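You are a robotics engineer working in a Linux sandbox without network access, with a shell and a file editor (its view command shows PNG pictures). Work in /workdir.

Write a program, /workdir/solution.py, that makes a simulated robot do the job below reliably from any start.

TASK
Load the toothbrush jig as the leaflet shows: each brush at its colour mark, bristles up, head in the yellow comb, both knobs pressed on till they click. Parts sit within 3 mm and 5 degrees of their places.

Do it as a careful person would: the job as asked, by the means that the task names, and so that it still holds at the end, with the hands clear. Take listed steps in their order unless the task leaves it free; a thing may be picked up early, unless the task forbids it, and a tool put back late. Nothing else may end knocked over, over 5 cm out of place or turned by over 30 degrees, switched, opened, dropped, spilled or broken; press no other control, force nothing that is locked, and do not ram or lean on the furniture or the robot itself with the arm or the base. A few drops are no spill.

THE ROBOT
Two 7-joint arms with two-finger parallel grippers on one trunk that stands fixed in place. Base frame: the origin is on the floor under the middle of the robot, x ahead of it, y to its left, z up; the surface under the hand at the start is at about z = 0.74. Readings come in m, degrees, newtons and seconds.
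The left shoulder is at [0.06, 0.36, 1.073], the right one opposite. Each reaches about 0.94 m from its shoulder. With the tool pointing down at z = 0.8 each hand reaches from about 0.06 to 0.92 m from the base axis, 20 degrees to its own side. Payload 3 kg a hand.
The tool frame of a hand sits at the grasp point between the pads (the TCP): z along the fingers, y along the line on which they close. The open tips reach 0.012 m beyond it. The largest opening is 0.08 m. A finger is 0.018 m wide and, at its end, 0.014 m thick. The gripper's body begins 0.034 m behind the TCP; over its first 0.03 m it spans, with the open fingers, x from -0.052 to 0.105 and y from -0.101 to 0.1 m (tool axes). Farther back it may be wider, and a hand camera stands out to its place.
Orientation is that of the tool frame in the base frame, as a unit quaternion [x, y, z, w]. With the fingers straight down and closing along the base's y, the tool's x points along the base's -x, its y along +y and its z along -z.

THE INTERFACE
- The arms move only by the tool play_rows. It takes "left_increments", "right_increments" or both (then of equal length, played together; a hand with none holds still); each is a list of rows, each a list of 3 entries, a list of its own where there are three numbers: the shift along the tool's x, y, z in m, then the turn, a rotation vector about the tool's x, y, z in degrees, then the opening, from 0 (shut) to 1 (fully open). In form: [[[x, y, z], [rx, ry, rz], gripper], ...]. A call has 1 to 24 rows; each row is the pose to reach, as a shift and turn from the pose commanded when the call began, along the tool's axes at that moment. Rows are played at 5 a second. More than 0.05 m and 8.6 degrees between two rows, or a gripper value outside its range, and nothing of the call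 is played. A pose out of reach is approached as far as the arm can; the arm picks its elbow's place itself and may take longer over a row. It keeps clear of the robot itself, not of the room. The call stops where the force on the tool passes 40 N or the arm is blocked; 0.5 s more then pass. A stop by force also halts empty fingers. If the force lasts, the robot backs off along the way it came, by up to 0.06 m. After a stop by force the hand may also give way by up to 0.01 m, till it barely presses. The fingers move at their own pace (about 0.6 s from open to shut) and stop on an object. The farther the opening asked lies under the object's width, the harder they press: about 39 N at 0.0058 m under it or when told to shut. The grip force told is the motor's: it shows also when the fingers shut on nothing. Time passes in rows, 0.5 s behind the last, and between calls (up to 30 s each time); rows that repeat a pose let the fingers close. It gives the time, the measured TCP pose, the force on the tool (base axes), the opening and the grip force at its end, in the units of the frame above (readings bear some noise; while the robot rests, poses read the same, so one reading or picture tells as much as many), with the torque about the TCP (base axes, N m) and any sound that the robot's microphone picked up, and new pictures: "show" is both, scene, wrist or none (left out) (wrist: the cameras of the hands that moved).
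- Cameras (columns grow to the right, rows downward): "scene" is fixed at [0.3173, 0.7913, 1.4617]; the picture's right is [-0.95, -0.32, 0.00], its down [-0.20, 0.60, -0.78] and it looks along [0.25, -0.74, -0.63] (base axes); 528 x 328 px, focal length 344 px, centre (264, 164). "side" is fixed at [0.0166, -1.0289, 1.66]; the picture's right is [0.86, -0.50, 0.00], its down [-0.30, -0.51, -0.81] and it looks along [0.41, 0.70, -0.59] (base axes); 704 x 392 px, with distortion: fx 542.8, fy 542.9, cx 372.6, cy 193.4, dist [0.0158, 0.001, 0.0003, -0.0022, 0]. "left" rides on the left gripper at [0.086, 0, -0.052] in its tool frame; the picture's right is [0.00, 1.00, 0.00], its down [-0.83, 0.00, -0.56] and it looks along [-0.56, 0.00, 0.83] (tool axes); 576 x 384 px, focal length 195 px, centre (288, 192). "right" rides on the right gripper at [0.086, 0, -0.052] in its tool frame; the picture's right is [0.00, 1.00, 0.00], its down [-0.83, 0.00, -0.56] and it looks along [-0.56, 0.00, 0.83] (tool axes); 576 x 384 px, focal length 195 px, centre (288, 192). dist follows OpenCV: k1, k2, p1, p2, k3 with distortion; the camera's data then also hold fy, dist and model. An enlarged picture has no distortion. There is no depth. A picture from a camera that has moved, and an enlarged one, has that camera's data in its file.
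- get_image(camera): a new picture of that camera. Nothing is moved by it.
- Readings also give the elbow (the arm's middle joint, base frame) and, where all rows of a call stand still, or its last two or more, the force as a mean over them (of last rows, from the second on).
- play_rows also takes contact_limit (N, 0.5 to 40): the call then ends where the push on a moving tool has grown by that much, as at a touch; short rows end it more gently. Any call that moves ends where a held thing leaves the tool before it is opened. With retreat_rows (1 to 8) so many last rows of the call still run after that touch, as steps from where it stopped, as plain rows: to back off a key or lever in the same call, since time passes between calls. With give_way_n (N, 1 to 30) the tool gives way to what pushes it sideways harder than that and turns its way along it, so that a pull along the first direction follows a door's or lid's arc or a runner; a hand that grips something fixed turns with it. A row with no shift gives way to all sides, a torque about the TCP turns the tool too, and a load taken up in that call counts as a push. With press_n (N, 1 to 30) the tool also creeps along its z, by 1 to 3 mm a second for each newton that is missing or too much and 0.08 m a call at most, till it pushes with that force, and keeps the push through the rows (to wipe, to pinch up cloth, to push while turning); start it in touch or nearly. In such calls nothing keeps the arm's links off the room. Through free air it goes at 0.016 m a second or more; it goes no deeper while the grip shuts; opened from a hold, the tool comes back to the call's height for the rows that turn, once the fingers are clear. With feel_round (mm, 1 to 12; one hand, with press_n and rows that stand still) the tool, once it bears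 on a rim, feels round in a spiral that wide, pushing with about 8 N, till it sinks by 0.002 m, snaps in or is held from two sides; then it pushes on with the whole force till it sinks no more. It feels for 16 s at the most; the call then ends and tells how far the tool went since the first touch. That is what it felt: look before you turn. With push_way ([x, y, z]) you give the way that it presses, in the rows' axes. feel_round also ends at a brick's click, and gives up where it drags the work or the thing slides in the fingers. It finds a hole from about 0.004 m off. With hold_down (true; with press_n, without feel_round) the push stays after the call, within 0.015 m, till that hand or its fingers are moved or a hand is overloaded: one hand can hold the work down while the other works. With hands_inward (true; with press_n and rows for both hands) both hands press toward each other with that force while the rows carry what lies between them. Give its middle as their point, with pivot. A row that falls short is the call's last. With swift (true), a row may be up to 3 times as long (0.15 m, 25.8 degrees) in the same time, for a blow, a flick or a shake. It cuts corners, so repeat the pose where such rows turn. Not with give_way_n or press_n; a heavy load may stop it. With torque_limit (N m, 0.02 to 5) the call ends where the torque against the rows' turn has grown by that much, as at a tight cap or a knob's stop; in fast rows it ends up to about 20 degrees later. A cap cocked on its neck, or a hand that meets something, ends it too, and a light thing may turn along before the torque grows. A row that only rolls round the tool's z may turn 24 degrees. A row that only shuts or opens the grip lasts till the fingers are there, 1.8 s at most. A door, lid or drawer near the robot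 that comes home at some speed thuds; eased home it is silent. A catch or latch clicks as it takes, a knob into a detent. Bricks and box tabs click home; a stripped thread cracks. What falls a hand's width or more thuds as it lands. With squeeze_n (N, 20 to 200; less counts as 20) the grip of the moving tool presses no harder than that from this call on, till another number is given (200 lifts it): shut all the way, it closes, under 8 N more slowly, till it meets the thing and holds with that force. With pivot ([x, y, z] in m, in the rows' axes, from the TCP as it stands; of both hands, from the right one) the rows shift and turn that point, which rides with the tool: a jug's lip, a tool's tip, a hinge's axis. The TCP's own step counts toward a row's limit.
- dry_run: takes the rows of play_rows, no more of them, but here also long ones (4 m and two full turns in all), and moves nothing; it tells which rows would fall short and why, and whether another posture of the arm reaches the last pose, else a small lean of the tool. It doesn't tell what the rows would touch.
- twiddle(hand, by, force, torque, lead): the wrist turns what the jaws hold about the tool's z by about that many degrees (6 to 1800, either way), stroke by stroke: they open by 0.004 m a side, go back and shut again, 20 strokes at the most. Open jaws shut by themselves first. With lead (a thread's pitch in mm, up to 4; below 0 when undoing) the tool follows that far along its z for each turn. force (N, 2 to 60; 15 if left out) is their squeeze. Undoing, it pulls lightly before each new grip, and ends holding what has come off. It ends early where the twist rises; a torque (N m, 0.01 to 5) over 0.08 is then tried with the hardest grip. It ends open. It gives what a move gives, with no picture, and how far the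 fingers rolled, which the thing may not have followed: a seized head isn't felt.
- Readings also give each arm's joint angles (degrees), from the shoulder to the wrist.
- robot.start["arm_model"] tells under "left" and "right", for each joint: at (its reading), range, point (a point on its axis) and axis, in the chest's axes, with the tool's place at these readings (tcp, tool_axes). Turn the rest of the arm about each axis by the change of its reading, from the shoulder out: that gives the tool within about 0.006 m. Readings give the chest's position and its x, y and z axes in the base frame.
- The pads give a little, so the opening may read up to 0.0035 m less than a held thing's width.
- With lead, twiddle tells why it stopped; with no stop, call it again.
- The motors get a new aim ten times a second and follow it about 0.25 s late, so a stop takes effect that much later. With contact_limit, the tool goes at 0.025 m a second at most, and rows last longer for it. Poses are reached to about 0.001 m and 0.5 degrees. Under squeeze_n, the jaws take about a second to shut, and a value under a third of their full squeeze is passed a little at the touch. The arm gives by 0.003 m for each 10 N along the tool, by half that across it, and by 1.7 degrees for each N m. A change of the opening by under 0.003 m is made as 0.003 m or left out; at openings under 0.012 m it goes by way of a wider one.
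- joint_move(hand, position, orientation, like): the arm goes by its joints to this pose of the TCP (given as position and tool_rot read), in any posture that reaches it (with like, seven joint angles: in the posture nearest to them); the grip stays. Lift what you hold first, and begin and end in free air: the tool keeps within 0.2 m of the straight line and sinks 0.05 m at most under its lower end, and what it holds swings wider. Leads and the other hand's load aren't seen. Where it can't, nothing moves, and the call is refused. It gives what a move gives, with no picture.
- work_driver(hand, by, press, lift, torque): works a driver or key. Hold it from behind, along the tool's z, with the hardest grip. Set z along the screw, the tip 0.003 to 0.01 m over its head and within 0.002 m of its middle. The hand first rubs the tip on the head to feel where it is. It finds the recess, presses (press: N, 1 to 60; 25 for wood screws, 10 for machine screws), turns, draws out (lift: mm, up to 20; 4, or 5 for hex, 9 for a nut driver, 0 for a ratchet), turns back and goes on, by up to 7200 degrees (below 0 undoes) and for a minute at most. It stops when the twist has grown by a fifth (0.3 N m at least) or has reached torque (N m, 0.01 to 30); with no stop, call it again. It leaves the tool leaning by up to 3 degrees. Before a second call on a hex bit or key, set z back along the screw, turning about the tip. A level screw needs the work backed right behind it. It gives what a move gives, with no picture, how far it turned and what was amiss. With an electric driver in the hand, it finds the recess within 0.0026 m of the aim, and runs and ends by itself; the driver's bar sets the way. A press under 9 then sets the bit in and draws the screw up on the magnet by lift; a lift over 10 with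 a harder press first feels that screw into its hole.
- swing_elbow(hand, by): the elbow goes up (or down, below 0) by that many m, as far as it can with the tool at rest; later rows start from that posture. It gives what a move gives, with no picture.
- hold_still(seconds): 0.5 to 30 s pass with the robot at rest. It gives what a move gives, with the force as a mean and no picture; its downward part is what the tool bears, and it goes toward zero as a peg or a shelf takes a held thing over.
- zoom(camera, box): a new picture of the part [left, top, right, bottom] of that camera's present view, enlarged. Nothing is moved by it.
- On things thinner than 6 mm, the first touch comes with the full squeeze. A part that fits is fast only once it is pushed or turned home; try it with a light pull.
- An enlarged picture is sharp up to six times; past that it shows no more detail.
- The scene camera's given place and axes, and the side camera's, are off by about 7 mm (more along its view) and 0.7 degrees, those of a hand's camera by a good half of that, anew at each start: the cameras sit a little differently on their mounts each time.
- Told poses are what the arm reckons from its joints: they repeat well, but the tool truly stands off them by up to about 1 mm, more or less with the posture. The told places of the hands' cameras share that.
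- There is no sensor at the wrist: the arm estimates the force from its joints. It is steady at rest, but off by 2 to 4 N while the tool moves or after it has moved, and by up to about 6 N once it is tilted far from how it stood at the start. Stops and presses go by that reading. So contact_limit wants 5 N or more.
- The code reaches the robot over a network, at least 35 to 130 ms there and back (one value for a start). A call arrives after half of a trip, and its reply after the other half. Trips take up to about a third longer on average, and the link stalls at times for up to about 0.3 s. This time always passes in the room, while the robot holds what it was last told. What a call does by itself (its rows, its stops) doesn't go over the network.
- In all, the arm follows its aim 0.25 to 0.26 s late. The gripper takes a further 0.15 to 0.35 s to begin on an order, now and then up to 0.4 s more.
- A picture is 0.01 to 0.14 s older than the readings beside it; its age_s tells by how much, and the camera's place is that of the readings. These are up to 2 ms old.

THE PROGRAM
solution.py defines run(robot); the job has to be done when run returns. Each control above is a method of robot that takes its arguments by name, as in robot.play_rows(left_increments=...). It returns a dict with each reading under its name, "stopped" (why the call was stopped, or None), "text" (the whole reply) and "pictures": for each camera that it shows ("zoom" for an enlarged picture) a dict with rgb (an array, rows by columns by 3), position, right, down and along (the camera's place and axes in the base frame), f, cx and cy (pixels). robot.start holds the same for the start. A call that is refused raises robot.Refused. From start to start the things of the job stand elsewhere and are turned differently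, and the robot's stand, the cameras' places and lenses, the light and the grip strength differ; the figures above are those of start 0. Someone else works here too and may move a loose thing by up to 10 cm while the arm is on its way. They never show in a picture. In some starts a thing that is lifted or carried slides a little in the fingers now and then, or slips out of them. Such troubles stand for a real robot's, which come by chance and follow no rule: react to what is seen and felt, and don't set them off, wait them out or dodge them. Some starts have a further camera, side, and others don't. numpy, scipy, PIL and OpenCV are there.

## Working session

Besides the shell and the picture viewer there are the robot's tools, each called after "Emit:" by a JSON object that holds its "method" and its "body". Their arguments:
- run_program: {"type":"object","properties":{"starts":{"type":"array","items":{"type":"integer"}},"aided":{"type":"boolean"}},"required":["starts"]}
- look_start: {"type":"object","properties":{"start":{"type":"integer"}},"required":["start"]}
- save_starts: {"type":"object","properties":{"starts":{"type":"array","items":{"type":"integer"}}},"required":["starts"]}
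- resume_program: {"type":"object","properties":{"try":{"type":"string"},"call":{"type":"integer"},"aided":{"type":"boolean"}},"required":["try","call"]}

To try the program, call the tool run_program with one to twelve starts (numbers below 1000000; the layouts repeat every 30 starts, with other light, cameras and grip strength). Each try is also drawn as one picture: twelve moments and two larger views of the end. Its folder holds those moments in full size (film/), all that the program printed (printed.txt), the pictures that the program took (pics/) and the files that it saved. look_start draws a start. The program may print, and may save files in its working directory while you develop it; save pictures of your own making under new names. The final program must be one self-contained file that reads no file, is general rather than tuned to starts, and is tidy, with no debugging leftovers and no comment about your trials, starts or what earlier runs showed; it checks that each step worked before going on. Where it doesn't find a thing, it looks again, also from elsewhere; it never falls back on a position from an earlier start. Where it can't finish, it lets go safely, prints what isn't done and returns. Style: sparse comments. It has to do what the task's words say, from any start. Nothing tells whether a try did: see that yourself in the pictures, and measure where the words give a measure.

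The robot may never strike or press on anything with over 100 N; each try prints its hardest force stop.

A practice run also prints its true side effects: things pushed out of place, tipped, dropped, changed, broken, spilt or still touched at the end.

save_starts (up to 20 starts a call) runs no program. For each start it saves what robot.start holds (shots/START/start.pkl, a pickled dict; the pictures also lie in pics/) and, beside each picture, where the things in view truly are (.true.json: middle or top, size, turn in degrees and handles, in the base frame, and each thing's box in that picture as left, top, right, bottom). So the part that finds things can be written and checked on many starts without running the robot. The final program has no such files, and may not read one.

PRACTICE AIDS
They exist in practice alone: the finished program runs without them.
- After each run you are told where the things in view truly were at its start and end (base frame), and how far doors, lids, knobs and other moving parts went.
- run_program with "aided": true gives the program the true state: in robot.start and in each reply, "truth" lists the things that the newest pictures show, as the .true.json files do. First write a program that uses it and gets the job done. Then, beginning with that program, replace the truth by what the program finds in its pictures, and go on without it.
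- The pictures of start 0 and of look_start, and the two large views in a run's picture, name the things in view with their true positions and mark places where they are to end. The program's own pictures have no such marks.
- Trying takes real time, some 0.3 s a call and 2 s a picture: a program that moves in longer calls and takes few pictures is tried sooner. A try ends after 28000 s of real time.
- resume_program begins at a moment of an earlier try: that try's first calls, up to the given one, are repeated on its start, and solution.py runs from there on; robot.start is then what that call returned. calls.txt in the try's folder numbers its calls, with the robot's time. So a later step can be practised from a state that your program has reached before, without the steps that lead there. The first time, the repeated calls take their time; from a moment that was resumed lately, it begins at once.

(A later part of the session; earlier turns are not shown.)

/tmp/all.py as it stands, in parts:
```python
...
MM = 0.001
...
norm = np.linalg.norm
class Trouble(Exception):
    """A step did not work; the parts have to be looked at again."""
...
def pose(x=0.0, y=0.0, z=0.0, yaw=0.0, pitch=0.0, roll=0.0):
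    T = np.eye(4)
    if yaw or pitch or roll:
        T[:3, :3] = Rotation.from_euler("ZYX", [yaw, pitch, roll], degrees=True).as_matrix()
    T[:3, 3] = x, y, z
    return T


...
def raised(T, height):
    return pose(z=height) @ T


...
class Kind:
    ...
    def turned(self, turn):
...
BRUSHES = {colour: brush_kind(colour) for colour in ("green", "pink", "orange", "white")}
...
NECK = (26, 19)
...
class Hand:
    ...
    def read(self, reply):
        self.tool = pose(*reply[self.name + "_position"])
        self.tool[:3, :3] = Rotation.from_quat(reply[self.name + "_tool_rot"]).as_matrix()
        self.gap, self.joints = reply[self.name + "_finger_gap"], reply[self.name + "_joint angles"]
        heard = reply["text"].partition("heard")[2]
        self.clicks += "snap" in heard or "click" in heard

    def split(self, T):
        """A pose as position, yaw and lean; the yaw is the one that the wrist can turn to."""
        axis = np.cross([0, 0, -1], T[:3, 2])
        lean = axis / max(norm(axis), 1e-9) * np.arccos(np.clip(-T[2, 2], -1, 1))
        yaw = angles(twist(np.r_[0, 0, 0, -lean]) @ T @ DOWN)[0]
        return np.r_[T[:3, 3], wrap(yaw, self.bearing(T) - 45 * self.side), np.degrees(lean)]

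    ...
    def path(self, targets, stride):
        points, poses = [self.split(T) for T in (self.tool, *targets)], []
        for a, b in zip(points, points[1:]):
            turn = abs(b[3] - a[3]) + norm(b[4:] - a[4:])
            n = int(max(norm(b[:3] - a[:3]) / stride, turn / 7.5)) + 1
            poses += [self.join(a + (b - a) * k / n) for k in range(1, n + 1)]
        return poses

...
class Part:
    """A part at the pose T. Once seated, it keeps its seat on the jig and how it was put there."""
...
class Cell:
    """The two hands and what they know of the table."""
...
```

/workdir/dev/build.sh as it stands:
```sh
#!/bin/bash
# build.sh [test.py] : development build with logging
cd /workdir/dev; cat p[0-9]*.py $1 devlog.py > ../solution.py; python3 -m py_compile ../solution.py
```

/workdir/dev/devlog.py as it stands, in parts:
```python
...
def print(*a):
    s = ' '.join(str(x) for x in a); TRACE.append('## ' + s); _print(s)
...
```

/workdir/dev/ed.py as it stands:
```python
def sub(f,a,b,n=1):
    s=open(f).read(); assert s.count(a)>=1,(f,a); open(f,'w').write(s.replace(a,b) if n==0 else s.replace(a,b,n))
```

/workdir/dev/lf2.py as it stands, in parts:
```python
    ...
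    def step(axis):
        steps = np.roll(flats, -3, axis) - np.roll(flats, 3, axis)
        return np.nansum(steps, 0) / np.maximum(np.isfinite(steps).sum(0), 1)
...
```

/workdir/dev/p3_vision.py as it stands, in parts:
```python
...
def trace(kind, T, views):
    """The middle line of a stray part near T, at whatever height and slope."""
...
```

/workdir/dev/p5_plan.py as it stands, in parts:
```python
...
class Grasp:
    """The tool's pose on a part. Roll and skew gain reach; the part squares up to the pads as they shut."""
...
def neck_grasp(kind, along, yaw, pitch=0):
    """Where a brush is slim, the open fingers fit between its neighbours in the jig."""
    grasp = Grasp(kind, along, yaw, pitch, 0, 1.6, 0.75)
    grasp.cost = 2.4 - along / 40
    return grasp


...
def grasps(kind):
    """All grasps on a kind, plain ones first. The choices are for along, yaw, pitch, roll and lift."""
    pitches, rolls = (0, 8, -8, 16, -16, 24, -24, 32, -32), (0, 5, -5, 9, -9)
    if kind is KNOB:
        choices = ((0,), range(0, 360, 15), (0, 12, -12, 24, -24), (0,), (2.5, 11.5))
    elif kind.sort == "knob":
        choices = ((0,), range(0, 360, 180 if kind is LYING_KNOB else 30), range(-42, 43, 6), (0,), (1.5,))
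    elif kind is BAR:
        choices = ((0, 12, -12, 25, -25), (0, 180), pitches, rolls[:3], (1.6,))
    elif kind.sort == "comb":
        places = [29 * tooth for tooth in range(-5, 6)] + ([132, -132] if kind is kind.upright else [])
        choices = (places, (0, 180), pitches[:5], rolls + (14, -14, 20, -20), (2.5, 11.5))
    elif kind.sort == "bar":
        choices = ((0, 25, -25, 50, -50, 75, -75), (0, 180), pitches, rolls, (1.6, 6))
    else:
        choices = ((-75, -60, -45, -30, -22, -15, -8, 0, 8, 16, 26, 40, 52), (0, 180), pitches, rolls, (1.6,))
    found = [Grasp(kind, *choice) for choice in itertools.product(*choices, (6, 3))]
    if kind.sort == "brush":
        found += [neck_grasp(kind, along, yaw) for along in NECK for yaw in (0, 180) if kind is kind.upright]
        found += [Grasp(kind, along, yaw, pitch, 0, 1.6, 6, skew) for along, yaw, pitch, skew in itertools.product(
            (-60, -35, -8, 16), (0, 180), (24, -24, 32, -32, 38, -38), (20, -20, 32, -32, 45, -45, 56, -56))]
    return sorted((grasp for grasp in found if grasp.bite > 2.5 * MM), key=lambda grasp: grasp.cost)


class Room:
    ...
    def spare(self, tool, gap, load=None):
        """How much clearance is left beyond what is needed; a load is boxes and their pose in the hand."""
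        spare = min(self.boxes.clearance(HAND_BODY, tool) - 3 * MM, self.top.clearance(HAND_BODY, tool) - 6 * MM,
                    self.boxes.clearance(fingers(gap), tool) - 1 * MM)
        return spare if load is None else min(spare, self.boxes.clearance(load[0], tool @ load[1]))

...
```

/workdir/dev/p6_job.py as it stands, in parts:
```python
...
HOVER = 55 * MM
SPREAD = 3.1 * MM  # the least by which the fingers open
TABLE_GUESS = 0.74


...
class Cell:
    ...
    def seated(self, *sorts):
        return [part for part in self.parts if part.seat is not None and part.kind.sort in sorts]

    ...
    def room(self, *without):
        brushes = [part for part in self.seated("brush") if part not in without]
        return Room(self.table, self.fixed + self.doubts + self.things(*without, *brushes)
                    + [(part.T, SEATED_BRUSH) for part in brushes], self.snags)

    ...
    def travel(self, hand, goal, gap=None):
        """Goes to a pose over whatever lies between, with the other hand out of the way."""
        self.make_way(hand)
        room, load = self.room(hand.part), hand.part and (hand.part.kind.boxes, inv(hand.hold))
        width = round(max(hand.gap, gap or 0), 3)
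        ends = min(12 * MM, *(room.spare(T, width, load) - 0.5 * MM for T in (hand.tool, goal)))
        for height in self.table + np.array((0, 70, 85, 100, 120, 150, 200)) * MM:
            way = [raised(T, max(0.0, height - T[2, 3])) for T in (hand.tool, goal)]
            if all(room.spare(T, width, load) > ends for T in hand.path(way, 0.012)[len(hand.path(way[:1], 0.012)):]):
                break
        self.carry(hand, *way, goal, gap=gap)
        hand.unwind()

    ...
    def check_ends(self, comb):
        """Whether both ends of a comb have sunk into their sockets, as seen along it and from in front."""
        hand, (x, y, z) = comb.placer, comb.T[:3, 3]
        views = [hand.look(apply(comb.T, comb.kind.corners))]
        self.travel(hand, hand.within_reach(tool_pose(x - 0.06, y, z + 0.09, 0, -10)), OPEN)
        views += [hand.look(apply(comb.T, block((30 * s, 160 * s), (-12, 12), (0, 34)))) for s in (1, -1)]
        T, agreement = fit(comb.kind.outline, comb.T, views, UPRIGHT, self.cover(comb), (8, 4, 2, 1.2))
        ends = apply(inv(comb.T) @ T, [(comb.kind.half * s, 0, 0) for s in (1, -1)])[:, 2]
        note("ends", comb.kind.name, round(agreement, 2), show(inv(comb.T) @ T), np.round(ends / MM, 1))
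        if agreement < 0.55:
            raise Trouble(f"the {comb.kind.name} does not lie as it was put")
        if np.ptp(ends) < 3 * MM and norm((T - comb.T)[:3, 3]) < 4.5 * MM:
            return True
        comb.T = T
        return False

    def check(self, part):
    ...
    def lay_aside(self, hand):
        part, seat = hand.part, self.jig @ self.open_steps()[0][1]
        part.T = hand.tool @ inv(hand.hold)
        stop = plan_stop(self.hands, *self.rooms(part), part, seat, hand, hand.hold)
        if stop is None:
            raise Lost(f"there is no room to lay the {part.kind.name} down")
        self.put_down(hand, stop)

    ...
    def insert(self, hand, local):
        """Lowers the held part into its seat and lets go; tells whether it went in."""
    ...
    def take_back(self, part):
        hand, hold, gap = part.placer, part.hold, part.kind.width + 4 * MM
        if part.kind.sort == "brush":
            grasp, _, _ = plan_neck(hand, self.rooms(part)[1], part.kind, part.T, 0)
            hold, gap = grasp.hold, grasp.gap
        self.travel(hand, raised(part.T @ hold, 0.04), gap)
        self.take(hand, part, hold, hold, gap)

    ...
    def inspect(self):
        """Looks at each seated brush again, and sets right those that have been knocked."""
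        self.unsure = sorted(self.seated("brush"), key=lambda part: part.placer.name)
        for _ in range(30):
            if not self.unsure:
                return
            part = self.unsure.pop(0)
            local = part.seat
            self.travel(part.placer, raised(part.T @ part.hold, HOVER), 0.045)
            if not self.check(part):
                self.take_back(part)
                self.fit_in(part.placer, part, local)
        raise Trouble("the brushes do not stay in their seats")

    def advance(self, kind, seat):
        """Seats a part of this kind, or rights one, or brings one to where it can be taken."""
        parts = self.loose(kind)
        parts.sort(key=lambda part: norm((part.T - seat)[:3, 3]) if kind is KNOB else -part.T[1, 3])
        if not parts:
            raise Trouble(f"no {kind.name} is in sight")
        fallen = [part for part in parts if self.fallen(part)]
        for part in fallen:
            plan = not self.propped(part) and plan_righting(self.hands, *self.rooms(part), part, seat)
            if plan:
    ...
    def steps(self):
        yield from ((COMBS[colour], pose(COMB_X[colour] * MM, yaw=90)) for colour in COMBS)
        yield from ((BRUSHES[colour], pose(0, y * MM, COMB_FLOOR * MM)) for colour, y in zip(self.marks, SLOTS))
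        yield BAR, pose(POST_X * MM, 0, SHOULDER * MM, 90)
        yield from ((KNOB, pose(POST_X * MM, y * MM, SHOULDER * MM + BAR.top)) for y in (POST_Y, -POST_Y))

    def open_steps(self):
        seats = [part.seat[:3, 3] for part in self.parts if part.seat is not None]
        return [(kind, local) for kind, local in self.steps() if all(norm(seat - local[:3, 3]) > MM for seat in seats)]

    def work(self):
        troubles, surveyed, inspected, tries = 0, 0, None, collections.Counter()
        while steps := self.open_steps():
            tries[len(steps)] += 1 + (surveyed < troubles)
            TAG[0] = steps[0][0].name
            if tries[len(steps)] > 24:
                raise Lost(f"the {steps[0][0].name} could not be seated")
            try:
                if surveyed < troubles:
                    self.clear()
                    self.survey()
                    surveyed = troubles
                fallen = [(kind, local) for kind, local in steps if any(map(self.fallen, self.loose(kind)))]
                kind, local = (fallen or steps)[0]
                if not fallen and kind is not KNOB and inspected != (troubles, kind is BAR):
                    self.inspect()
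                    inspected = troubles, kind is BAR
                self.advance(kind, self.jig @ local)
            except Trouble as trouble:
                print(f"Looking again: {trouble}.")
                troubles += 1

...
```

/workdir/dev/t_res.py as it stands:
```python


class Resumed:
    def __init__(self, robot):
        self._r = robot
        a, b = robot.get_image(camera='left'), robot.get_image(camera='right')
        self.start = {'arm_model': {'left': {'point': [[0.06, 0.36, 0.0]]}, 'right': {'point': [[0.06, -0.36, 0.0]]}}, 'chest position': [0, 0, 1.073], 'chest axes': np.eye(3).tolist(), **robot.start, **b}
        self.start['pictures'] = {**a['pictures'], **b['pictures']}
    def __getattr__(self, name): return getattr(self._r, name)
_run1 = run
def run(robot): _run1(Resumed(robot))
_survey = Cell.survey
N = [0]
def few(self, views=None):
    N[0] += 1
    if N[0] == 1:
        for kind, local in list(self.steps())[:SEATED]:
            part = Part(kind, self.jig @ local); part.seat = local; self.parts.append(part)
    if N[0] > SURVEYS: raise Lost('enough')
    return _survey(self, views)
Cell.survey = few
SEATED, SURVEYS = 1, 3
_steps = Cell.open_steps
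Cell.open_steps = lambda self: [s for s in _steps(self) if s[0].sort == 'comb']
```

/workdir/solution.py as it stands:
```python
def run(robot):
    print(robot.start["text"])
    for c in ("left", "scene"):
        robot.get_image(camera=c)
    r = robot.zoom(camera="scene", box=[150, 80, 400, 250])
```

View /tmp/a.png

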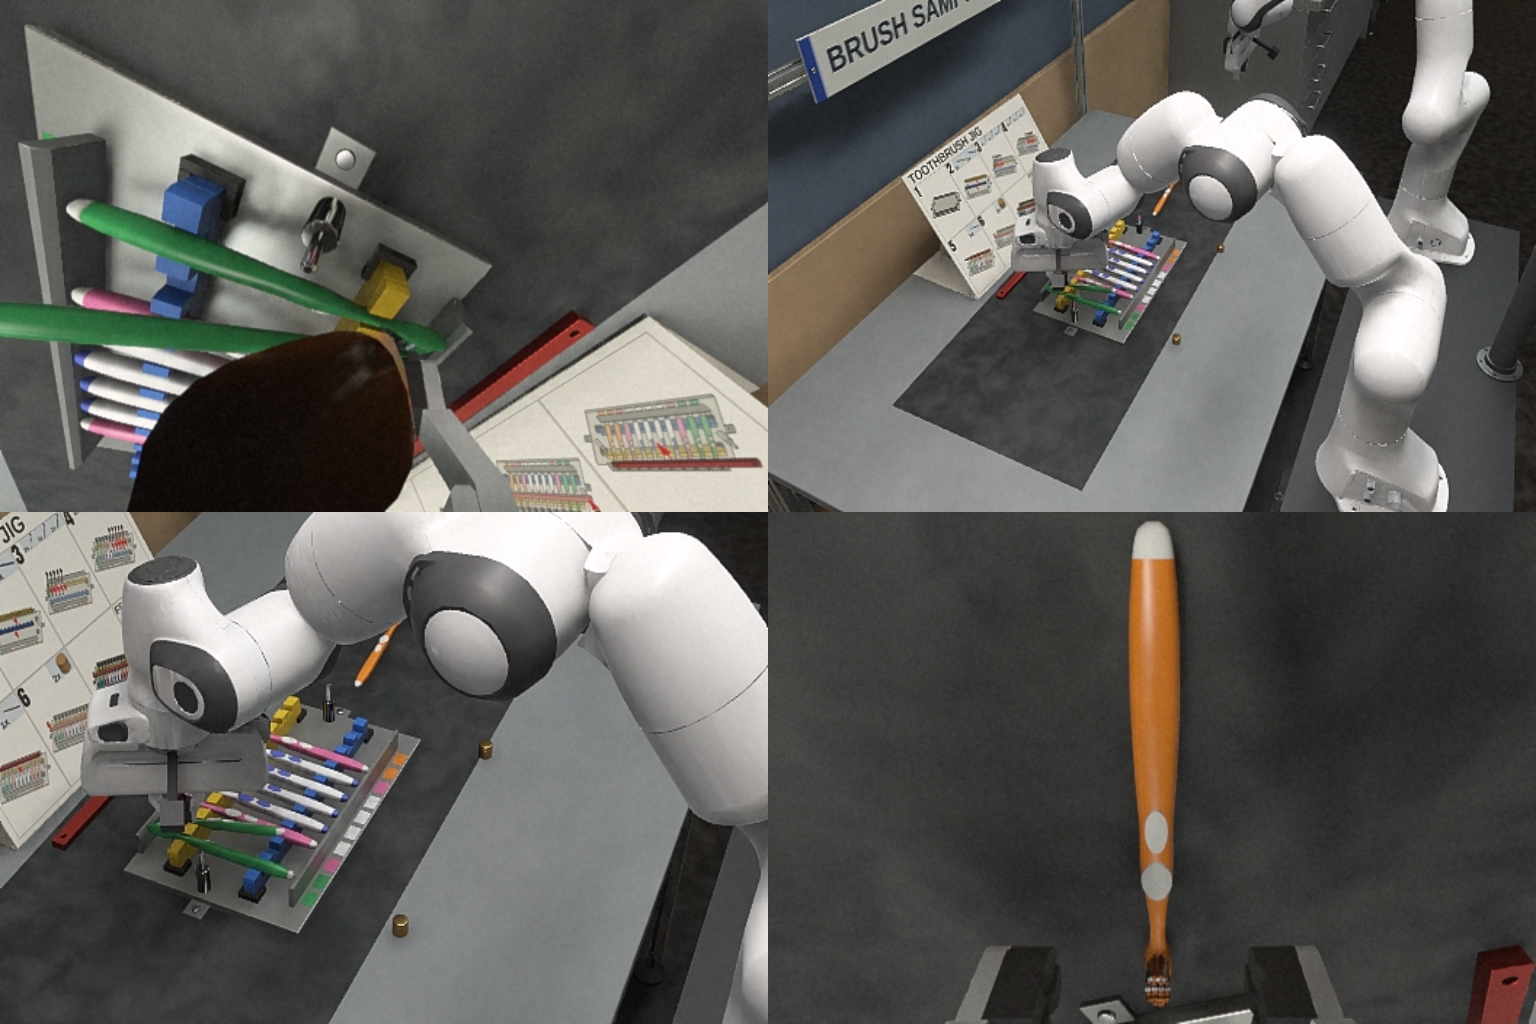

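```bash
cd /workdir; python3 - <<'E'
import glob,re,json,numpy as np
rows=[]
for f in sorted(glob.glob('runs/0[3-5]*/trace.txt')):
    L=open(f).read().split('\n')
    for i,l in enumerate(L):
        m=re.match(r'#  gauge (\w+ \w+) ([\d.]+) (\[.*\])',l)
        if m:
            d=json.loads(m[3]); 
            prev=[x for x in L[:i] if x.startswith(('#  direct','#  relay','#  handover'))][-1:]
            rows.append((f[5:-10],m[1],float(m[2]),d,prev))
print(len(rows))
for r in rows:
    d=r[3]
    if abs(d[4])>3 or abs(d[2])>3 or abs(d[0])>4 or r[2]<0.5: print(r[0],r[1],r[2],d,r[4][0][3:60] if r[4] else '')
E
grep -c "" runs/0[3-5]*/trace.txt | wc -l; grep -l "passed its limit" runs/0[3-5]*/trace.txt
```

```text
2647
032_start15 pink brush 0.82 [-0.7, -0.16, 4.65, 0.16, -4.52, -0.01] relay pink brush right -75 -32 0 0 0.025 [780.0, -302.34,
032_start22 pink brush 0.69 [1.38, 0.09, 4.25, 0.59, -5.5, -0.03] relay pink brush right -8 -32 0 45 0.0507 [780.0, -262.47
033_start46 yellow comb 0.85 [1.92, -0.3, -4.25, 0.09, -1.12, -0.0] relay yellow comb left 145 0 -5 0 0.0272 [500.0, -9.92, 7
034_start49 yellow comb 0.87 [1.15, 0.11, -5.97, -0.07, -1.8, 0.0] relay yellow comb left 132 16 0 0 0.026 [500.0, -50.26, 7
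034_start49 pink brush 0.47 [-7.37, 0.2, 2.19, 0.86, 1.5, -0.0] direct pink brush right -8 0 0 0.025
034_start49 pink brush 0.89 [6.75, -0.36, -5.73, -0.76, -0.59, 0.01] direct pink brush right -8 0 0 0.025
034_start50 yellow comb 0.92 [-1.19, 0.27, -4.46, -0.11, -1.57, 0.0] relay yellow comb left 145 0 5 0 0.0272 [500.0, -50.39, 7
034_start56 pink brush 0.85 [-2.92, 0.28, -5.98, 0.04, 13.02, -0.04] direct pink brush left -8 0 0 0.025
035_start60 orange brush 0.88 [-2.19, -0.4, 3.06, -0.46, 1.03, -0.01] handover right [(-75, -8, 0), (8, 8, 0)] [675.97, -10.42,
035_start60 orange brush 0.55 [-4.12, -0.07, 0.0, -0.59, -0.0, 0.0] handover right [(-75, -8, 0), (8, 8, 0)] [675.97, -10.42,
035_start61 blue comb 0.85 [-10.74, 0.08, -14.41, -1.86, -1.69, -0.0] direct blue comb left 0 0 0 0.026
035_start61 green brush 0.75 [-11.24, 0.19, -0.11, -0.08, 1.51, -0.0] handover right [(-45, 0, 0), (52, 8, 0)] [555.0, -9.62, 9
035_start63 green brush 0.87 [1.62, -0.06, 0.46, -0.05, -4.33, 0.0] direct green brush left -15 0 0 0.025
035_start65 green brush 0.91 [10.89, -0.13, -5.12, 0.48, -3.11, -0.0] relay green brush left -45 0 0 0 0.023 [540.0, 171.71, 74
035_start65 green brush 0.88 [1.49, -0.34, -10.36, -1.98, -8.53, 0.45] handover right [(16, 0, 0), (-75, -8, 0)] [584.0, -9.62, 
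036_start62 white brush 0.79 [0.51, -1.5, 9.29, 3.18, 18.01, 0.88] handover white brush
036_start62 white brush 0.74 [-3.09, -1.18, 6.38, 1.0, -2.04, -0.03] handover white brush
036_start62 white brush 0.81 [1.53, 0.17, 5.5, -0.98, 8.13, 0.89] handover white brush
036_start62 white brush 0.73 [3.12, 1.84, -18.12, -2.56, 2.08, -0.07] handover white brush
036_start62 white brush 0.82 [-2.03, -0.41, -1.99, 1.66, 8.96, 0.22] handover white brush
036_start62 white brush 0.79 [0.19, 1.34, -5.85, -0.58, -3.4, -0.14] handover white brush
036_start62 white brush 0.83 [2.78, -3.84, -1.12, -2.19, -5.35, 0.26] handover white brush
036_start62 pink brush 0.97 [3.03, 0.34, -4.24, 0.64, -1.98, -0.0] relay pink brush right 26 0 0 0 0.023 [780.0, -262.5, 740
036_start62 pink brush 0.92 [-1.84, 0.89, -0.04, -0.25, 4.19, 0.0] handover pink brush
036_start64 yellow comb 1.0 [-0.12, -0.61, 3.04, 0.22, 1.12, 0.0] handover yellow comb
036_start64 white brush 0.67 [0.28, -0.53, 11.15, -0.21, -6.54, 0.09] relay white brush left -30 8 -9 0 0.0283 [620.0, 404.81, 
036_start64 white brush 0.81 [-1.48, -0.03, -7.38, -0.03, 6.25, 0.01] relay white brush left -30 8 -9 0 0.0283 [620.0, 404.81, 
036_start66 blue comb 0.84 [0.97, 0.87, -12.24, -0.41, -4.45, 0.02] relay blue comb right 145 8 5 0 0.0392 [460.0, -69.7, 740
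036_start66 blue comb 0.97 [2.13, -0.56, -14.4, 0.42, -5.49, 0.02] relay blue comb right 145 8 5 0 0.0392 [460.0, -69.7, 740
036_start66 green brush 0.82 [0.05, -0.71, -9.25, -0.41, -1.15, 0.01] handover green brush
036_start66 white brush 0.81 [-0.55, -0.19, -7.56, 0.27, 12.5, 0.04] direct white brush left -8 0 0 0.025
036_start67 blue comb 0.48 [0.14, -0.07, 0.0, -0.01, 0.0, -0.0] direct blue comb left 0 0 0 0.026
036_start67 white brush 0.67 [-8.52, -2.26, 9.78, 4.82, 15.35, 1.22] relay white brush left 26 8 0 0 0.023 [580.0, 193.26, 739
036_start67 white brush 0.74 [0.13, -0.46, 4.01, 0.47, 2.94, 0.02] relay white brush left 26 8 0 0 0.023 [580.0, 193.26, 739
036_start67 white brush 0.78 [-3.11, -0.77, 2.67, 2.61, 10.7, 0.34] handover white brush
036_start67 white brush 0.73 [-2.66, 0.71, -4.74, 0.54, 3.01, 0.01] handover white brush
036_start67 white brush 0.76 [-1.89, -0.52, 4.46, 1.55, 7.07, 0.24] handover white brush
036_start67 white brush 0.83 [7.42, -0.41, -1.89, 0.3, -3.04, -0.03] handover white brush
036_start67 white brush 0.73 [-0.46, 1.79, 7.92, -4.27, 16.2, -1.03] handover white brush
036_start67 white brush 0.8 [0.49, 1.39, 11.61, -1.72, 9.53, -1.48] handover white brush
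036_start67 white brush 0.74 [1.42, -2.56, -12.51, 4.78, -9.8, 0.34] handover white brush
036_start67 white brush 0.75 [-0.73, 1.6, 5.88, -3.91, 15.0, -0.96] handover white brush
036_start67 white brush 0.77 [-0.62, 1.71, 7.0, -4.03, 15.61, -0.99] handover white brush
036_start67 white brush 0.79 [1.92, -3.03, -14.49, 3.64, 2.17, 0.09] handover white brush
036_start67 white brush 0.73 [-2.96, 1.34, 5.62, -2.95, 14.58, -0.69] handover white brush
036_start67 white brush 0.71 [-1.82, 0.56, 1.2, -2.72, 10.37, -0.36] handover white brush
036_start67 white brush 0.73 [0.59, 2.1, 8.91, -2.81, 9.75, -1.63] handover white brush
036_start67 white brush 0.72 [-2.13, -0.13, -2.24, -1.63, 6.63, -0.19] handover white brush
036_start67 white brush 0.78 [0.26, 1.86, 10.42, -2.12, 9.06, -0.44] handover white brush
036_start67 white brush 0.7 [0.6, 2.8, 12.03, -4.91, 9.25, -2.07] handover white brush
036_start67 white brush 0.76 [0.21, -2.61, -1.34, 6.06, 6.96, -0.24] handover white brush
036_start69 white brush 0.65 [4.06, -1.49, -4.03, 0.91, -5.38, -0.09] relay white brush left 40 24 0 0 0.025 [660.0, 326.67, 74
036_start69 white brush 0.62 [-9.06, -0.4, -1.67, 0.29, -0.54, -0.0] relay white brush left 40 24 0 0 0.025 [660.0, 326.67, 74
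036_start69 orange brush 0.86 [-5.0, 0.44, 1.9, 0.38, 3.7, 0.01] handover orange brush
036_start69 orange brush 0.82 [-2.37, 0.74, -7.47, 0.3, 12.07, 0.2] handover orange brush
036_start69 orange brush 0.94 [-1.83, 0.51, -0.11, -0.19, 4.19, 0.0] handover orange brush
036_start69 orange brush 0.86 [11.37, 1.1, -2.96, 0.34, -0.33, 0.01] handover orange brush
036_start69 orange brush 0.79 [-8.72, -2.17, 0.0, 1.64, -0.0, -0.0] handover orange brush
036_start71 yellow comb 0.99 [-0.39, 0.14, -5.45, -0.1, -1.76, 0.0] handover yellow comb
036_start71 yellow comb 0.72 [4.98, -1.4, -20.73, -0.09, -1.19, 0.02] relay yellow comb right 0 0 0 0 0.0347 [500.0, 0.61, 740.
036_start71 white brush 0.81 [-1.92, 0.12, -5.44, -0.1, 14.75, 0.0] direct white brush right -8 0 0 0.025
036_start71 white brush 0.46 [5.28, 0.18, 0.0, 0.18, -0.0, 0.0] handover white brush
036_start71 white brush 0.66 [-1.07, -1.69, 18.86, -0.9, -15.61, 0.26] handover white brush
036_start71 white brush 0.8 [-3.82, 1.63, -13.65, 1.37, 9.28, 0.06] handover white brush
036_start71 white brush 0.72 [-2.36, 1.59, 7.29, -3.6, 16.8, -0.97] handover white brush
036_start71 white brush 0.71 [-1.2, -1.17, -3.19, 0.04, 0.45, 0.0] handover white brush
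036_start71 white brush 0.7 [-2.46, 1.59, -2.45, -2.42, 6.26, -0.29] handover white brush
036_start71 white brush 0.8 [4.28, 2.47, -1.91, 0.81, -4.21, -0.13] handover white brush
037_start62 green brush 0.88 [11.67, -0.87, -3.65, -0.59, -0.94, -0.01] handover green brush
037_start66 yellow comb 0.79 [1.75, 0.25, -3.33, -0.12, -0.17, -0.0] relay yellow comb left 145 0 0 0 0.02 [500.0, 50.29, 740.
037_start66 yellow comb 0.92 [-2.45, 0.07, -5.2, -0.08, -1.41, -0.0] relay yellow comb left 116 0 0 0 0.026 [420.0, 170.29, 74
037_start66 yellow comb 0.93 [0.64, 0.92, -4.26, 0.38, 0.28, -0.0] handover yellow comb
037_start66 green brush 0.72 [-0.19, -0.24, -6.14, -0.31, 11.16, -0.03] direct green brush left -8 0 0 0.025
037_start66 white brush 0.64 [-6.92, -1.28, 0.9, -0.95, 4.43, -0.04] relay white brush left -60 0 0 0 0.023 [660.0, 304.8, 740
037_start66 white brush 0.85 [-4.18, 0.71, 2.49, 0.46, 0.56, -0.0] relay white brush left -60 0 0 0 0.023 [660.0, 304.8, 740
037_start67 blue comb 0.86 [0.1, 0.11, -4.41, -0.38, -0.23, 0.0] direct blue comb right 0 0 0 0.026
037_start67 white brush 0.73 [-2.9, -0.43, 5.39, -0.49, 0.46, 0.0] relay white brush right -45 0 0 0 0.023 [500.0, -173.64, 
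037_start67 white brush 0.81 [0.06, -0.01, -5.17, -0.27, 6.8, -0.1] handover white brush
037_start67 pink brush 0.72 [10.9, -1.18, 15.66, -1.1, -12.92, 0.11] relay pink brush left -75 0 0 0 0.019 [660.0, 222.36, 740
037_start69 yellow comb 0.89 [-0.47, 0.17, -7.05, -0.19, -3.79, -0.0] relay yellow comb left 87 8 0 0 0.02 [500.0, 50.21, 739.9
037_start69 green brush 0.84 [-0.36, 0.7, -6.44, -0.61, 2.35, -0.01] handover green brush
037_start69 white brush 0.65 [5.78, -1.11, -4.02, 0.69, -5.42, -0.07] relay white brush left 40 24 0 0 0.025 [660.0, 326.66, 73
037_start69 white brush 0.72 [-6.42, 0.52, -8.48, -0.3, -3.74, 0.04] relay white brush left 40 24 0 0 0.025 [660.0, 326.66, 73
037_start69 orange brush 0.59 [-7.16, -0.1, 0.0, -0.46, 0.0, 0.0] handover orange brush
037_start70 pink brush 0.81 [-0.59, 0.32, -7.96, 0.23, 14.2, 0.05] direct pink brush left -8 0 0 0.025
037_start70 green brush 0.0 [0.0, 0.0, -0.0, 0.0, -0.0, 0.0] relay green brush left -15 0 0 0 0.02 [580.0, 200.66, 740
037_start70 green brush 0.25 [-0.05, -0.44, 0.0, -0.34, 0.0, -0.0] relay green brush left -15 0 0 0 0.02 [580.0, 200.66, 740
037_start70 white brush 0.86 [3.35, -0.66, -5.73, -0.2, -3.76, 0.04] handover white brush
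037_start70 white brush 0.78 [0.71, 1.17, 10.13, 0.4, 2.4, 0.02] handover white brush
038_start66 yellow comb 0.81 [1.96, -0.02, -3.97, -0.04, -0.46, 0.0] relay yellow comb left 145 0 0 0 0.02 [500.0, 50.4, 740.1
038_start69 white brush 0.66 [7.22, 2.19, -7.38, -1.34, -7.73, 0.17] relay white brush left 52 24 0 0 0.025 [660.0, 315.7, 739
038_start69 white brush 0.73 [0.77, 0.53, -2.77, -0.01, 4.06, -0.01] handover white brush
038_start70 yellow comb 0.87 [1.55, -0.22, -12.91, -0.06, -1.87, -0.0] direct yellow comb right 0 0 0 0.026
038_start70 white brush 0.78 [1.04, -0.39, -4.33, 0.55, -5.25, -0.05] handover white brush
038_start70 red bar 0.99 [0.02, -0.18, -5.06, 0.21, -0.97, -0.0] direct red bar right 25 -8 0 0.024
038_start73 white brush 0.87 [-1.58, -0.07, 2.62, 0.12, 3.56, 0.0] relay white brush left -8 -16 0 0 0.025 [500.0, 206.43, 7
038_start75 pink brush 0.5 [4.17, -0.5, -2.05, 0.54, 0.84, 0.0] handover pink brush
038_start75 pink brush 0.79 [-0.38, -0.57, 6.1, -1.22, -1.56, -0.0] handover pink brush
038_start75 pink brush 0.86 [-8.5, -0.36, 3.25, 0.71, 1.12, -0.0] handover pink brush
038_start76 yellow comb 0.89 [0.76, 0.05, -3.6, -0.07, -1.25, 0.0] relay yellow comb left 145 0 -5 0 0.0272 [500.0, -9.49, 7
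038_start76 white brush 0.79 [1.64, -0.14, -2.36, 0.21, -3.41, -0.02] relay white brush left -22 0 0 0 0.017 [660.0, 274.04, 74
039_start78 white brush 0.66 [-0.79, 0.33, 5.14, 0.33, 2.58, 0.0] relay white brush left 0 0 0 0 0.023 [580.0, 187.54, 739.
039_start78 white brush 0.76 [5.45, 1.01, -0.62, 0.67, -3.41, -0.01] handover white brush
039_start78 white brush 0.81 [-0.07, 0.33, -3.76, 0.46, 1.03, 0.0] handover white brush
039_start82 pink brush 0.97 [3.71, 1.04, -3.69, -1.6, -1.99, 0.01] relay pink brush right 52 0 0 0 0.023 [580.0, -222.14, 73
039_start82 red bar 1.0 [0.03, 0.16, 4.99, 0.05, 1.99, 0.0] relay red bar left 25 32 5 0 0.0312 [620.0, 290.35, 739.7
039_start83 blue comb 0.74 [0.92, 0.08, 3.39, -0.22, -0.22, 0.0] relay blue comb left 0 0 0 0 0.038 [420.0, -49.98, 740.25
039_start83 green brush 0.86 [1.22, 0.13, -0.89, -0.48, -5.11, 0.02] relay white brush left -30 0 0 0 0.025 [580.0, 193.51, 74
039_start83 pink brush 0.8 [-4.53, -1.31, 0.0, -0.84, -0.0, 0.0] relay pink brush right 16 0 0 0 0.023 [780.0, -362.49, 74
039_start83 pink brush 0.77 [-2.42, 0.61, 4.86, 0.28, 2.8, 0.01] relay pink brush right 16 0 0 0 0.023 [780.0, -362.49, 74
039_start83 white brush 0.78 [-2.14, -0.39, 3.88, 0.41, 3.19, 0.01] relay pink brush right 16 0 0 0 0.023 [780.0, -362.49, 74
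039_start83 white brush 0.8 [-1.48, 0.04, 2.41, -0.56, 3.72, -0.07] relay pink brush right 16 0 0 0 0.023 [780.0, -362.49, 74
039_start83 pink brush 0.81 [-1.11, -0.92, -9.63, -0.5, 10.96, -0.06] direct pink brush right -8 0 0 0.025
040_start84 yellow comb 0.75 [-1.82, -2.19, -7.53, -0.97, 2.99, -0.01] relay yellow comb right -116 0 0 0 0.038 [500.0, 10.17, 7
040_start84 yellow comb 0.88 [0.7, -1.62, -6.76, -0.67, 4.94, 0.0] relay yellow comb right -116 0 0 0 0.038 [500.0, 10.17, 7
040_start84 white brush 0.84 [-8.58, 0.83, 0.0, -2.31, -0.0, -0.0] relay white brush left 16 38 0 -56 0.0569 [740.0, 366.74,
040_start84 white brush 0.81 [-2.4, -0.07, 4.31, 0.11, 1.93, 0.0] direct white brush left -8 0 0 0.025
040_start85 white brush 0.86 [1.0, -1.41, -3.83, -1.07, -5.88, 0.13] handover white brush
040_start86 yellow comb 0.88 [2.43, 0.37, -10.39, -0.13, -4.09, 0.01] relay yellow comb left 132 0 0 0 0.02 [500.0, -30.25, 740
040_start86 green brush 0.64 [5.09, 1.33, 0.0, 0.72, -0.0, 0.0] handover green brush
040_start86 green brush 0.85 [7.13, -0.74, -3.22, -0.44, -1.03, -0.0] handover green brush
040_start86 white brush 0.83 [-1.55, -0.07, -5.67, -0.21, 14.26, -0.02] direct white brush right -8 0 0 0.025
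040_start86 red bar 0.82 [0.12, 0.32, -17.77, 4.62, 0.04, -0.02] relay red bar left 12 0 0 0 0.03 [740.0, 289.9, 740.3, 0.
040_start86 red bar 0.92 [0.03, 5.84, -24.24, -4.37, 0.15, -0.02] relay red bar left 12 0 0 0 0.03 [740.0, 289.9, 740.3, 0.
040_start86 red bar 0.92 [-0.06, -5.48, -6.38, 0.64, 2.35, -0.0] relay red bar left 12 0 0 0 0.03 [740.0, 289.9, 740.3, 0.
040_start86 white brush 0.79 [-2.0, 0.3, 4.2, -0.31, -0.39, -0.01] handover red bar
040_start87 white brush 0.82 [-2.04, -0.26, 4.1, 0.4, -0.1, 0.0] relay orange brush left -8 0 0 0 0.026 [500.0, -100.47, 7
040_start87 white brush 0.83 [-2.09, -0.15, 3.97, 0.07, 1.48, -0.0] relay orange brush left -8 0 0 0 0.026 [500.0, -100.47, 7
040_start87 red bar 0.99 [5.79, -1.69, -27.76, 0.37, -4.13, 0.02] relay red bar right 0 0 0 0 0.0287 [740.0, -289.96, 741.0
040_start87 white brush 0.86 [-1.56, -0.22, 3.36, 0.24, 0.63, -0.0] handover red bar
040_start87 red bar 0.99 [0.02, -0.49, -7.09, -0.07, 0.83, -0.0] direct red bar right 0 0 0 0.03
040_start88 pink brush 0.89 [-5.09, -0.32, 5.32, 0.11, 1.18, 0.0] handover pink brush
040_start88 pink brush 0.64 [6.99, -0.65, -4.32, -0.43, -1.87, -0.0] handover pink brush
040_start88 pink brush 0.81 [6.41, 0.52, -0.0, 0.57, -0.0, -0.0] handover pink brush
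040_start88 red bar 0.97 [-5.37, -0.99, 0.0, 0.11, 0.0, 0.0] relay red bar left 0 0 0 0 0.0323 [500.0, 139.83, 740.35,
040_start88 red bar 0.99 [-6.06, 0.05, -0.0, 0.02, 0.0, 0.0] relay red bar left 0 0 0 0 0.0323 [500.0, 139.83, 740.35,
040_start88 pink brush 0.6 [5.44, -0.56, -0.0, 0.44, -0.0, 0.0] relay red bar left 0 0 0 0 0.0323 [500.0, 139.83, 740.35,
040_start88 white brush 0.85 [-2.34, 0.15, 4.7, -0.28, 2.45, -0.01] relay red bar left 0 0 0 0 0.0323 [500.0, 139.83, 740.35,
040_start89 green brush 0.79 [0.5, -0.09, 1.05, -0.03, -4.54, -0.01] direct green brush left -15 0 0 0.025
040_start89 green brush 0.78 [4.92, -0.39, -5.2, 0.23, -0.98, -0.0] direct green brush left -15 0 0 0.025
040_start89 green brush 0.79 [0.69, -0.23, 0.67, -0.51, -5.18, 0.0] direct green brush left -15 0 0 0.025
040_start89 green brush 0.87 [0.92, -0.12, 2.12, 0.48, -5.97, -0.02] direct green brush left -15 0 0 0.025
040_start89 green brush 0.77 [0.31, -0.03, 1.29, -0.13, -5.04, -0.01] direct green brush left -15 0 0 0.025
040_start89 green brush 0.8 [0.57, -0.22, 0.77, -0.37, -4.98, -0.0] direct green brush left -15 0 0 0.025
040_start89 green brush 0.74 [1.13, -0.06, -1.65, 0.16, -6.16, -0.01] direct green brush left -15 0 0 0.025
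040_start89 green brush 0.97 [19.67, -1.47, -10.34, -0.26, -4.15, -0.01] relay green brush left -45 0 0 0 0.026 [460.0, 180.65, 74
040_start89 green brush 0.99 [-1.3, 0.04, -2.18, 0.35, -3.05, -0.0] relay green brush left 8 0 0 0 0.026 [500.0, 100.65, 740.
040_start89 green brush 0.76 [2.66, -0.36, -3.36, -0.2, -5.74, -0.01] direct green brush left 26 0 0 0.025
040_start89 green brush 0.82 [4.12, -0.31, -5.73, -0.22, 2.87, 0.02] direct green brush left 26 0 0 0.025
040_start89 pink brush 0.91 [0.02, -0.32, -2.77, 0.55, -3.09, -0.02] relay pink brush right 0 0 0 0 0.023 [780.0, -222.35, 740
040_start89 orange brush 0.86 [-0.32, -0.76, -6.72, -0.22, 14.02, -0.11] direct orange brush left -8 0 0 0.025
040_start89 orange brush 0.81 [-0.18, 0.82, -1.22, -0.0, 3.13, -0.01] direct orange brush left -8 0 0 0.025
040_start89 orange brush 0.79 [-1.3, -0.64, -0.87, -0.4, 3.78, -0.03] direct orange brush left -8 0 0 0.025
040_start89 green brush 0.83 [6.79, -0.04, -7.44, -0.94, 6.28, -0.19] direct orange brush right -15 0 0 0.025
040_start89 green brush 0.74 [-1.94, 0.15, 3.42, -0.05, 0.25, -0.0] direct orange brush right -15 0 0 0.025
042_start103 green brush 0.83 [-3.67, 0.38, 2.24, -0.07, -6.62, -0.02] direct green brush left -15 0 0 0.025
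042_start103 green brush 0.91 [0.69, -0.38, -2.09, 0.46, -6.24, -0.0] direct green brush left -15 0 0 0.025
048_start101 yellow comb 0.93 [-2.07, 0.08, -3.24, 0.2, 1.36, 0.0] relay yellow comb right -145 -16 5 0 0.0213 [500.0, 0.05,
048_start103 yellow comb 0.83 [2.21, 0.18, -3.95, 0.11, 1.88, 0.0] relay yellow comb right -87 -16 0 0 0.026 [500.0, 10.12, 
048_start104 white brush 0.74 [-3.72, -0.54, -6.86, 2.05, -15.63, -0.55] direct white brush left -8 24 0 0.025
049_start109 pink brush 1.0 [0.96, -0.25, -3.0, 0.83, -7.46, -0.02] relay pink brush left -8 0 0 0 0.026 [660.0, 302.96, 740.
049_start113 yellow comb 0.88 [-3.67, 0.12, -3.12, 0.06, 1.07, 0.0] handover yellow comb
049_start116 white brush 0.73 [1.53, -0.36, -5.18, 0.64, -4.2, -0.02] relay white brush left -8 0 9 0 0.0193 [500.0, 6.49, 740.
050_start102 yellow comb 0.92 [-0.09, -0.3, -10.91, -0.19, 4.31, -0.0] relay yellow comb right -132 0 0 0 0.026 [420.0, 50.45, 7
050_start102 green brush 0.83 [-0.37, 0.14, 1.19, 0.37, -4.72, -0.01] direct green brush left -15 0 0 0.025
050_start102 green brush 0.76 [10.43, 0.2, 0.0, -0.32, -0.0, 0.0] direct green brush left -15 0 0 0.025
051_start89 yellow comb 0.79 [2.53, -0.08, -4.02, 0.02, -1.44, -0.0] relay yellow comb left 116 0 0 0 0.02 [500.0, 50.13, 740.
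051_start89 yellow comb 0.95 [1.64, -0.68, -4.51, 0.01, 1.06, 0.0] relay yellow comb left 0 0 0 0 0.02 [500.0, 50.13, 740.31
051_start89 yellow comb 1.0 [8.45, -0.06, -0.0, 0.14, -0.0, -0.0] relay yellow comb left 0 0 0 0 0.02 [500.0, 50.13, 740.31
051_start89 yellow comb 0.91 [1.44, 1.28, -3.14, 0.52, -0.85, -0.0] handover yellow comb
051_start89 yellow comb 0.97 [-0.95, -0.95, -3.87, -0.43, 3.72, -0.01] handover yellow comb
053_start124 yellow comb 0.89 [-1.54, 0.29, -1.33, 0.25, -6.93, -0.01] direct yellow comb left 0 8 -5 0.0272
056_start130 red bar 0.92 [-0.01, -0.06, -3.31, 0.01, 1.38, 0.0] direct red bar right -25 -16 -5 0.0312
056_start135 pink brush 0.86 [-0.79, 0.05, 5.98, -0.24, -5.47, 0.02] relay pink brush right -75 -32 5 0 0.0263 [780.0, -302.78
056_start138 white brush 0.73 [-0.62, -0.17, -3.95, -0.11, 2.12, -0.04] direct white brush left -8 0 0 0.025
104
runs/035_start65/trace.txt
runs/037_start62/trace.txt
runs/037_start67/trace.txt
runs/037_start73/trace.txt
runs/038_start70/trace.txt
runs/038_start75/trace.txt
runs/038_start76/trace.txt
runs/040_start86/trace.txt
runs/040_start89/trace.txt
runs/048_start104/trace.txt
runs/049_start107/trace.txt
runs/049_start113/trace.txt
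```

```bash
cd /workdir/dev; mkdir -p v8; cp p*.py v8/; python3 - <<'E'
from ed import sub
f='p6_job.py'
sub(f,'''SPREAD = 3.1 * MM  # the least by which the fingers open
''','''SPREAD = 3.1 * MM  # the least by which the fingers open
SAG = 28 * MM  # room for a carried part to slide or swing in the fingers
''')
sub(f,'''            if all(room.spare(T, width, load) > ends for T in hand.path(way, 0.012)[len(hand.path(way[:1], 0.012)):]):
                break
''','''            passage = hand.path(way, 0.012)[len(hand.path(way[:1], 0.012)):]
            if all(room.spare(raised(T, -SAG if load else 0.0), width, load) > ends for T in passage):
                break
''')
sub(f,'''        if agreement < 0.55:
            raise Trouble(f"the {comb.kind.name} does not lie as it was put")
        if np.ptp(ends) < 3 * MM and norm((T - comb.T)[:3, 3]) < 4.5 * MM:
            return True
        comb.T = T
        return False
''','''        if agreement > 0.55 and np.ptp(ends) < 3 * MM and norm((T - comb.T)[:3, 3]) < 4.5 * MM:
            return True
        comb.seat = None
        if agreement <= 0.55:
            raise Trouble(f"the {comb.kind.name} does not lie as it was put")
        comb.T = T
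        return False
''')
sub(f,'''        part, seat = hand.part, self.jig @ self.open_steps()[0][1]
''','''        part = hand.part
        seat = self.jig @ next(local for kind, local in self.open_steps() if kind is part.kind.upright)
''')
sub(f,'''        """Looks at each seated brush again, and sets right those that have been knocked."""
''','''        """Looks at the seated parts again, and sets right the brushes that have been knocked."""
        for comb in self.seated("comb"):
            self.travel(comb.placer, raised(comb.T @ comb.hold, HOVER), 0.045)
            if not self.check_ends(comb):
                raise Trouble(f"the {comb.kind.name} has left its sockets")
''')
sub(f,'''    def advance(self, kind, seat):
''','''    def unload(self):
        """Takes a brush out again, to get at a comb."""
        part = self.seated("brush")[-1]
        part.seat = None
        self.take_back(part)
        self.lay_aside(part.placer)

    def advance(self, kind, seat):
''')
sub(f,'''                kind, local = (fallen or steps)[0]
''','''                kind, local = min(fallen, key=lambda step: step[0].sort == "comb", default=steps[0])
                if kind.sort == "comb" and self.seated("brush"):
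                    self.unload()
                    continue
''')
f='p5_plan.py'
sub(f,'''    grasp = Grasp(kind, along, yaw, pitch, 0, 1.6, 0.75)
''','''    grasp = Grasp(kind, along, yaw, pitch, 0, 1.6, (14.5 - kind.width / MM) / 2)
''')
sub(f,''' for along in NECK for yaw in (0, 180) if kind is kind.upright]''',''' for along in NECK for yaw in (0, 180)]''')
E
python3 - <<'E'
import sys; sys.path.insert(0,'/workdir/dev')
from off import *
for k in BRUSHES['green'].stances+[BRUSHES['green'].turned(pose(roll=45))]:
    print(k.width,k.flank,k.back,[(g.along,g.yaw,g.gap,round(g.bite*1000,1),round(g.cost,2)) for g in grasps(k) if g.gap==0.0145])
E
sed -n 486,492p ../runs/057_start148/calls.txt; sed -n 521,532p ../runs/057_start148/calls.txt
```

```text
0.013000000000000001 0.008 0.011 [(26, 0, 0.0145, np.float64(6.4), 1.75), (26, 180, 0.0145, np.float64(6.4), 1.75), (19, 0, 0.0145, np.float64(6.4), 1.92), (19, 180, 0.0145, np.float64(6.4), 1.92)]
0.011000000000000003 0.01 0.014000000000000002 [(26, 0, np.float64(0.0145), np.float64(8.4), 1.75), (26, 180, np.float64(0.0145), np.float64(8.4), 1.75), (19, 0, np.float64(0.0145), np.float64(8.4), 1.92), (19, 180, np.float64(0.0145), np.float64(8.4), 1.92)]
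0.011000000000000003 0.01 0.014000000000000002 [(26, 0, np.float64(0.0145), np.float64(8.4), 1.75), (26, 180, np.float64(0.0145), np.float64(8.4), 1.75), (19, 0, np.float64(0.0145), np.float64(8.4), 1.92), (19, 180, np.float64(0.0145), np.float64(8.4), 1.92)]
0.014000000000000002 0.011199167235351052 0.01658704759278269 [(26, 0, np.float64(0.0145), np.float64(9.6), 1.75), (26, 180, np.float64(0.0145), np.float64(9.6), 1.75), (19, 0, np.float64(0.0145), np.float64(9.6), 1.92), (19, 180, np.float64(0.0145), np.float64(9.6), 1.92)]
0.017677669529663688 0.011838834764831845 0.017677669529663688 [(26, 0, np.float64(0.0145), np.float64(10.2), 1.75), (26, 180, np.float64(0.0145), np.float64(10.2), 1.75), (19, 0, np.float64(0.0145), np.float64(10.2), 1.92), (19, 180, np.float64(0.0145), np.float64(10.2), 1.92)]
486 884.9 s zoom
487 890.4 s play_rows
488 893.6 s play_rows
489 897.0 s play_rows
490 897.1 s zoom
491 898.3 s play_rows
492 899.9 s play_rows
521 974.6 s play_rows
522 978.2 s play_rows
523 978.5 s zoom
524 979.8 s play_rows
525 981.0 s play_rows
526 984.4 s play_rows
527 986.1 s play_rows
528 987.2 s play_rows
529 991.5 s play_rows
530 995.3 s play_rows
531 995.4 s get_image
532 1000.0 s play_rows
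```

```bash
cd /workdir/dev; python3 - <<'E'
s=open('t_res.py').read()
i=s.index('_survey = Cell.survey')
open('t_res2.py','w').write(s[:i]+'''_survey = Cell.survey
N = [0]
def few(self, views=None):
    N[0] += 1
    if N[0] == 1:
        for n, (kind, local) in enumerate(list(self.steps())[:SEATED]):
            if n in SKIP: continue
            part = Part(kind, self.jig @ local); part.seat = local; self.parts.append(part)
            part.placer = self.hands[0 if local[1, 3] >= 0 else 1]
            part.hold = [g for g in grasps(kind) if g.yaw == (0 if kind.sort == 'brush' else 180)][0].hold
    return _survey(self, views)
Cell.survey = few
_marks = read_marks
def read_marks(views, jig): return ['green', 'green', 'pink', 'white', 'white', 'white', 'white', 'pink', 'orange', 'orange']
SEATED, SKIP = 10, ()
''')
E
./build.sh t_res2.py
```

```text
(no output)
```

Emit:
{"method": "resume_program", "body": {"try": "057_start148", "call": 490, "aided": false}}

```text
start 148: the program ran to its end; ended at 1578 s after 373 calls; force stops 2, the hardest at 40 N; side effects: none; picture: runs/060_start148/film.png
truly, at the start (base frame, m): handle comb middle [0.406, 0.092, 0.753], turned 14.0 degrees; neck comb middle [0.825, 0.121, 0.753], turned -90.0 degrees; sample toothbrush middle [0.472, 0.405, 0.749], turned 131.0 degrees; sample toothbrush middle [0.479, -0.249, 0.749], turned 49.0 degrees; sample toothbrush middle [0.685, 0.451, 0.749], turned 90.0 degrees; sample toothbrush middle [0.59, -0.258, 0.749], turned -80.0 degrees; sample toothbrush middle [0.861, 0.402, 0.749], turned -65.0 degrees; sample toothbrush middle [0.744, -0.24, 0.749], turned -88.0 degrees; sample toothbrush middle [0.584, 0.401, 0.749], turned 84.0 degrees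; sample toothbrush middle [0.936, -0.255, 0.749], turned -145.0 degrees; sample toothbrush middle [0.693, -0.244, 0.749], turned -86.0 degrees; sample toothbrush middle [0.755, 0.4, 0.749], turned -111.0 degrees; keeper bar middle [0.878, 0.097, 0.745], turned -91.0 degrees; push knob middle [0.466, 0.223, 0.749], turned 70.0 degrees; push knob middle [0.481, -0.096, 0.749], turned -157.0 degrees
truly, at the end (base frame, m): handle comb middle [0.635, 0.101, 0.763], turned 90.0 degrees; neck comb middle [0.732, 0.101, 0.763], turned -90.0 degrees; sample toothbrush middle [0.683, 0.232, 0.775], turned 0.0 degrees; sample toothbrush middle [0.683, 0.203, 0.775], turned 0.0 degrees; sample toothbrush middle [0.685, 0.174, 0.775], turned 0.0 degrees; sample toothbrush middle [0.685, 0.058, 0.775], turned 0.0 degrees; sample toothbrush middle [0.683, 0.145, 0.775], turned 0.0 degrees; sample toothbrush middle [0.683, 0.086, 0.775], turned 0.0 degrees; sample toothbrush middle [0.683, 0.116, 0.775], turned 0.0 degrees; sample toothbrush middle [0.683, 0.029, 0.775], turned 0.0 degrees; sample toothbrush middle [0.685, -0.03, 0.775], turned 0.0 degrees; sample toothbrush middle [0.683, 0.0, 0.775], turned 0.0 degrees; keeper bar middle [0.688, 0.1, 0.784], turned -90.0 degrees; push knob middle [0.689, 0.266, 0.799], turned 66.0 degrees; push knob middle [0.689, -0.066, 0.799], turned -156.0 degrees
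The jig is loaded.
real 401 cpu 55
```

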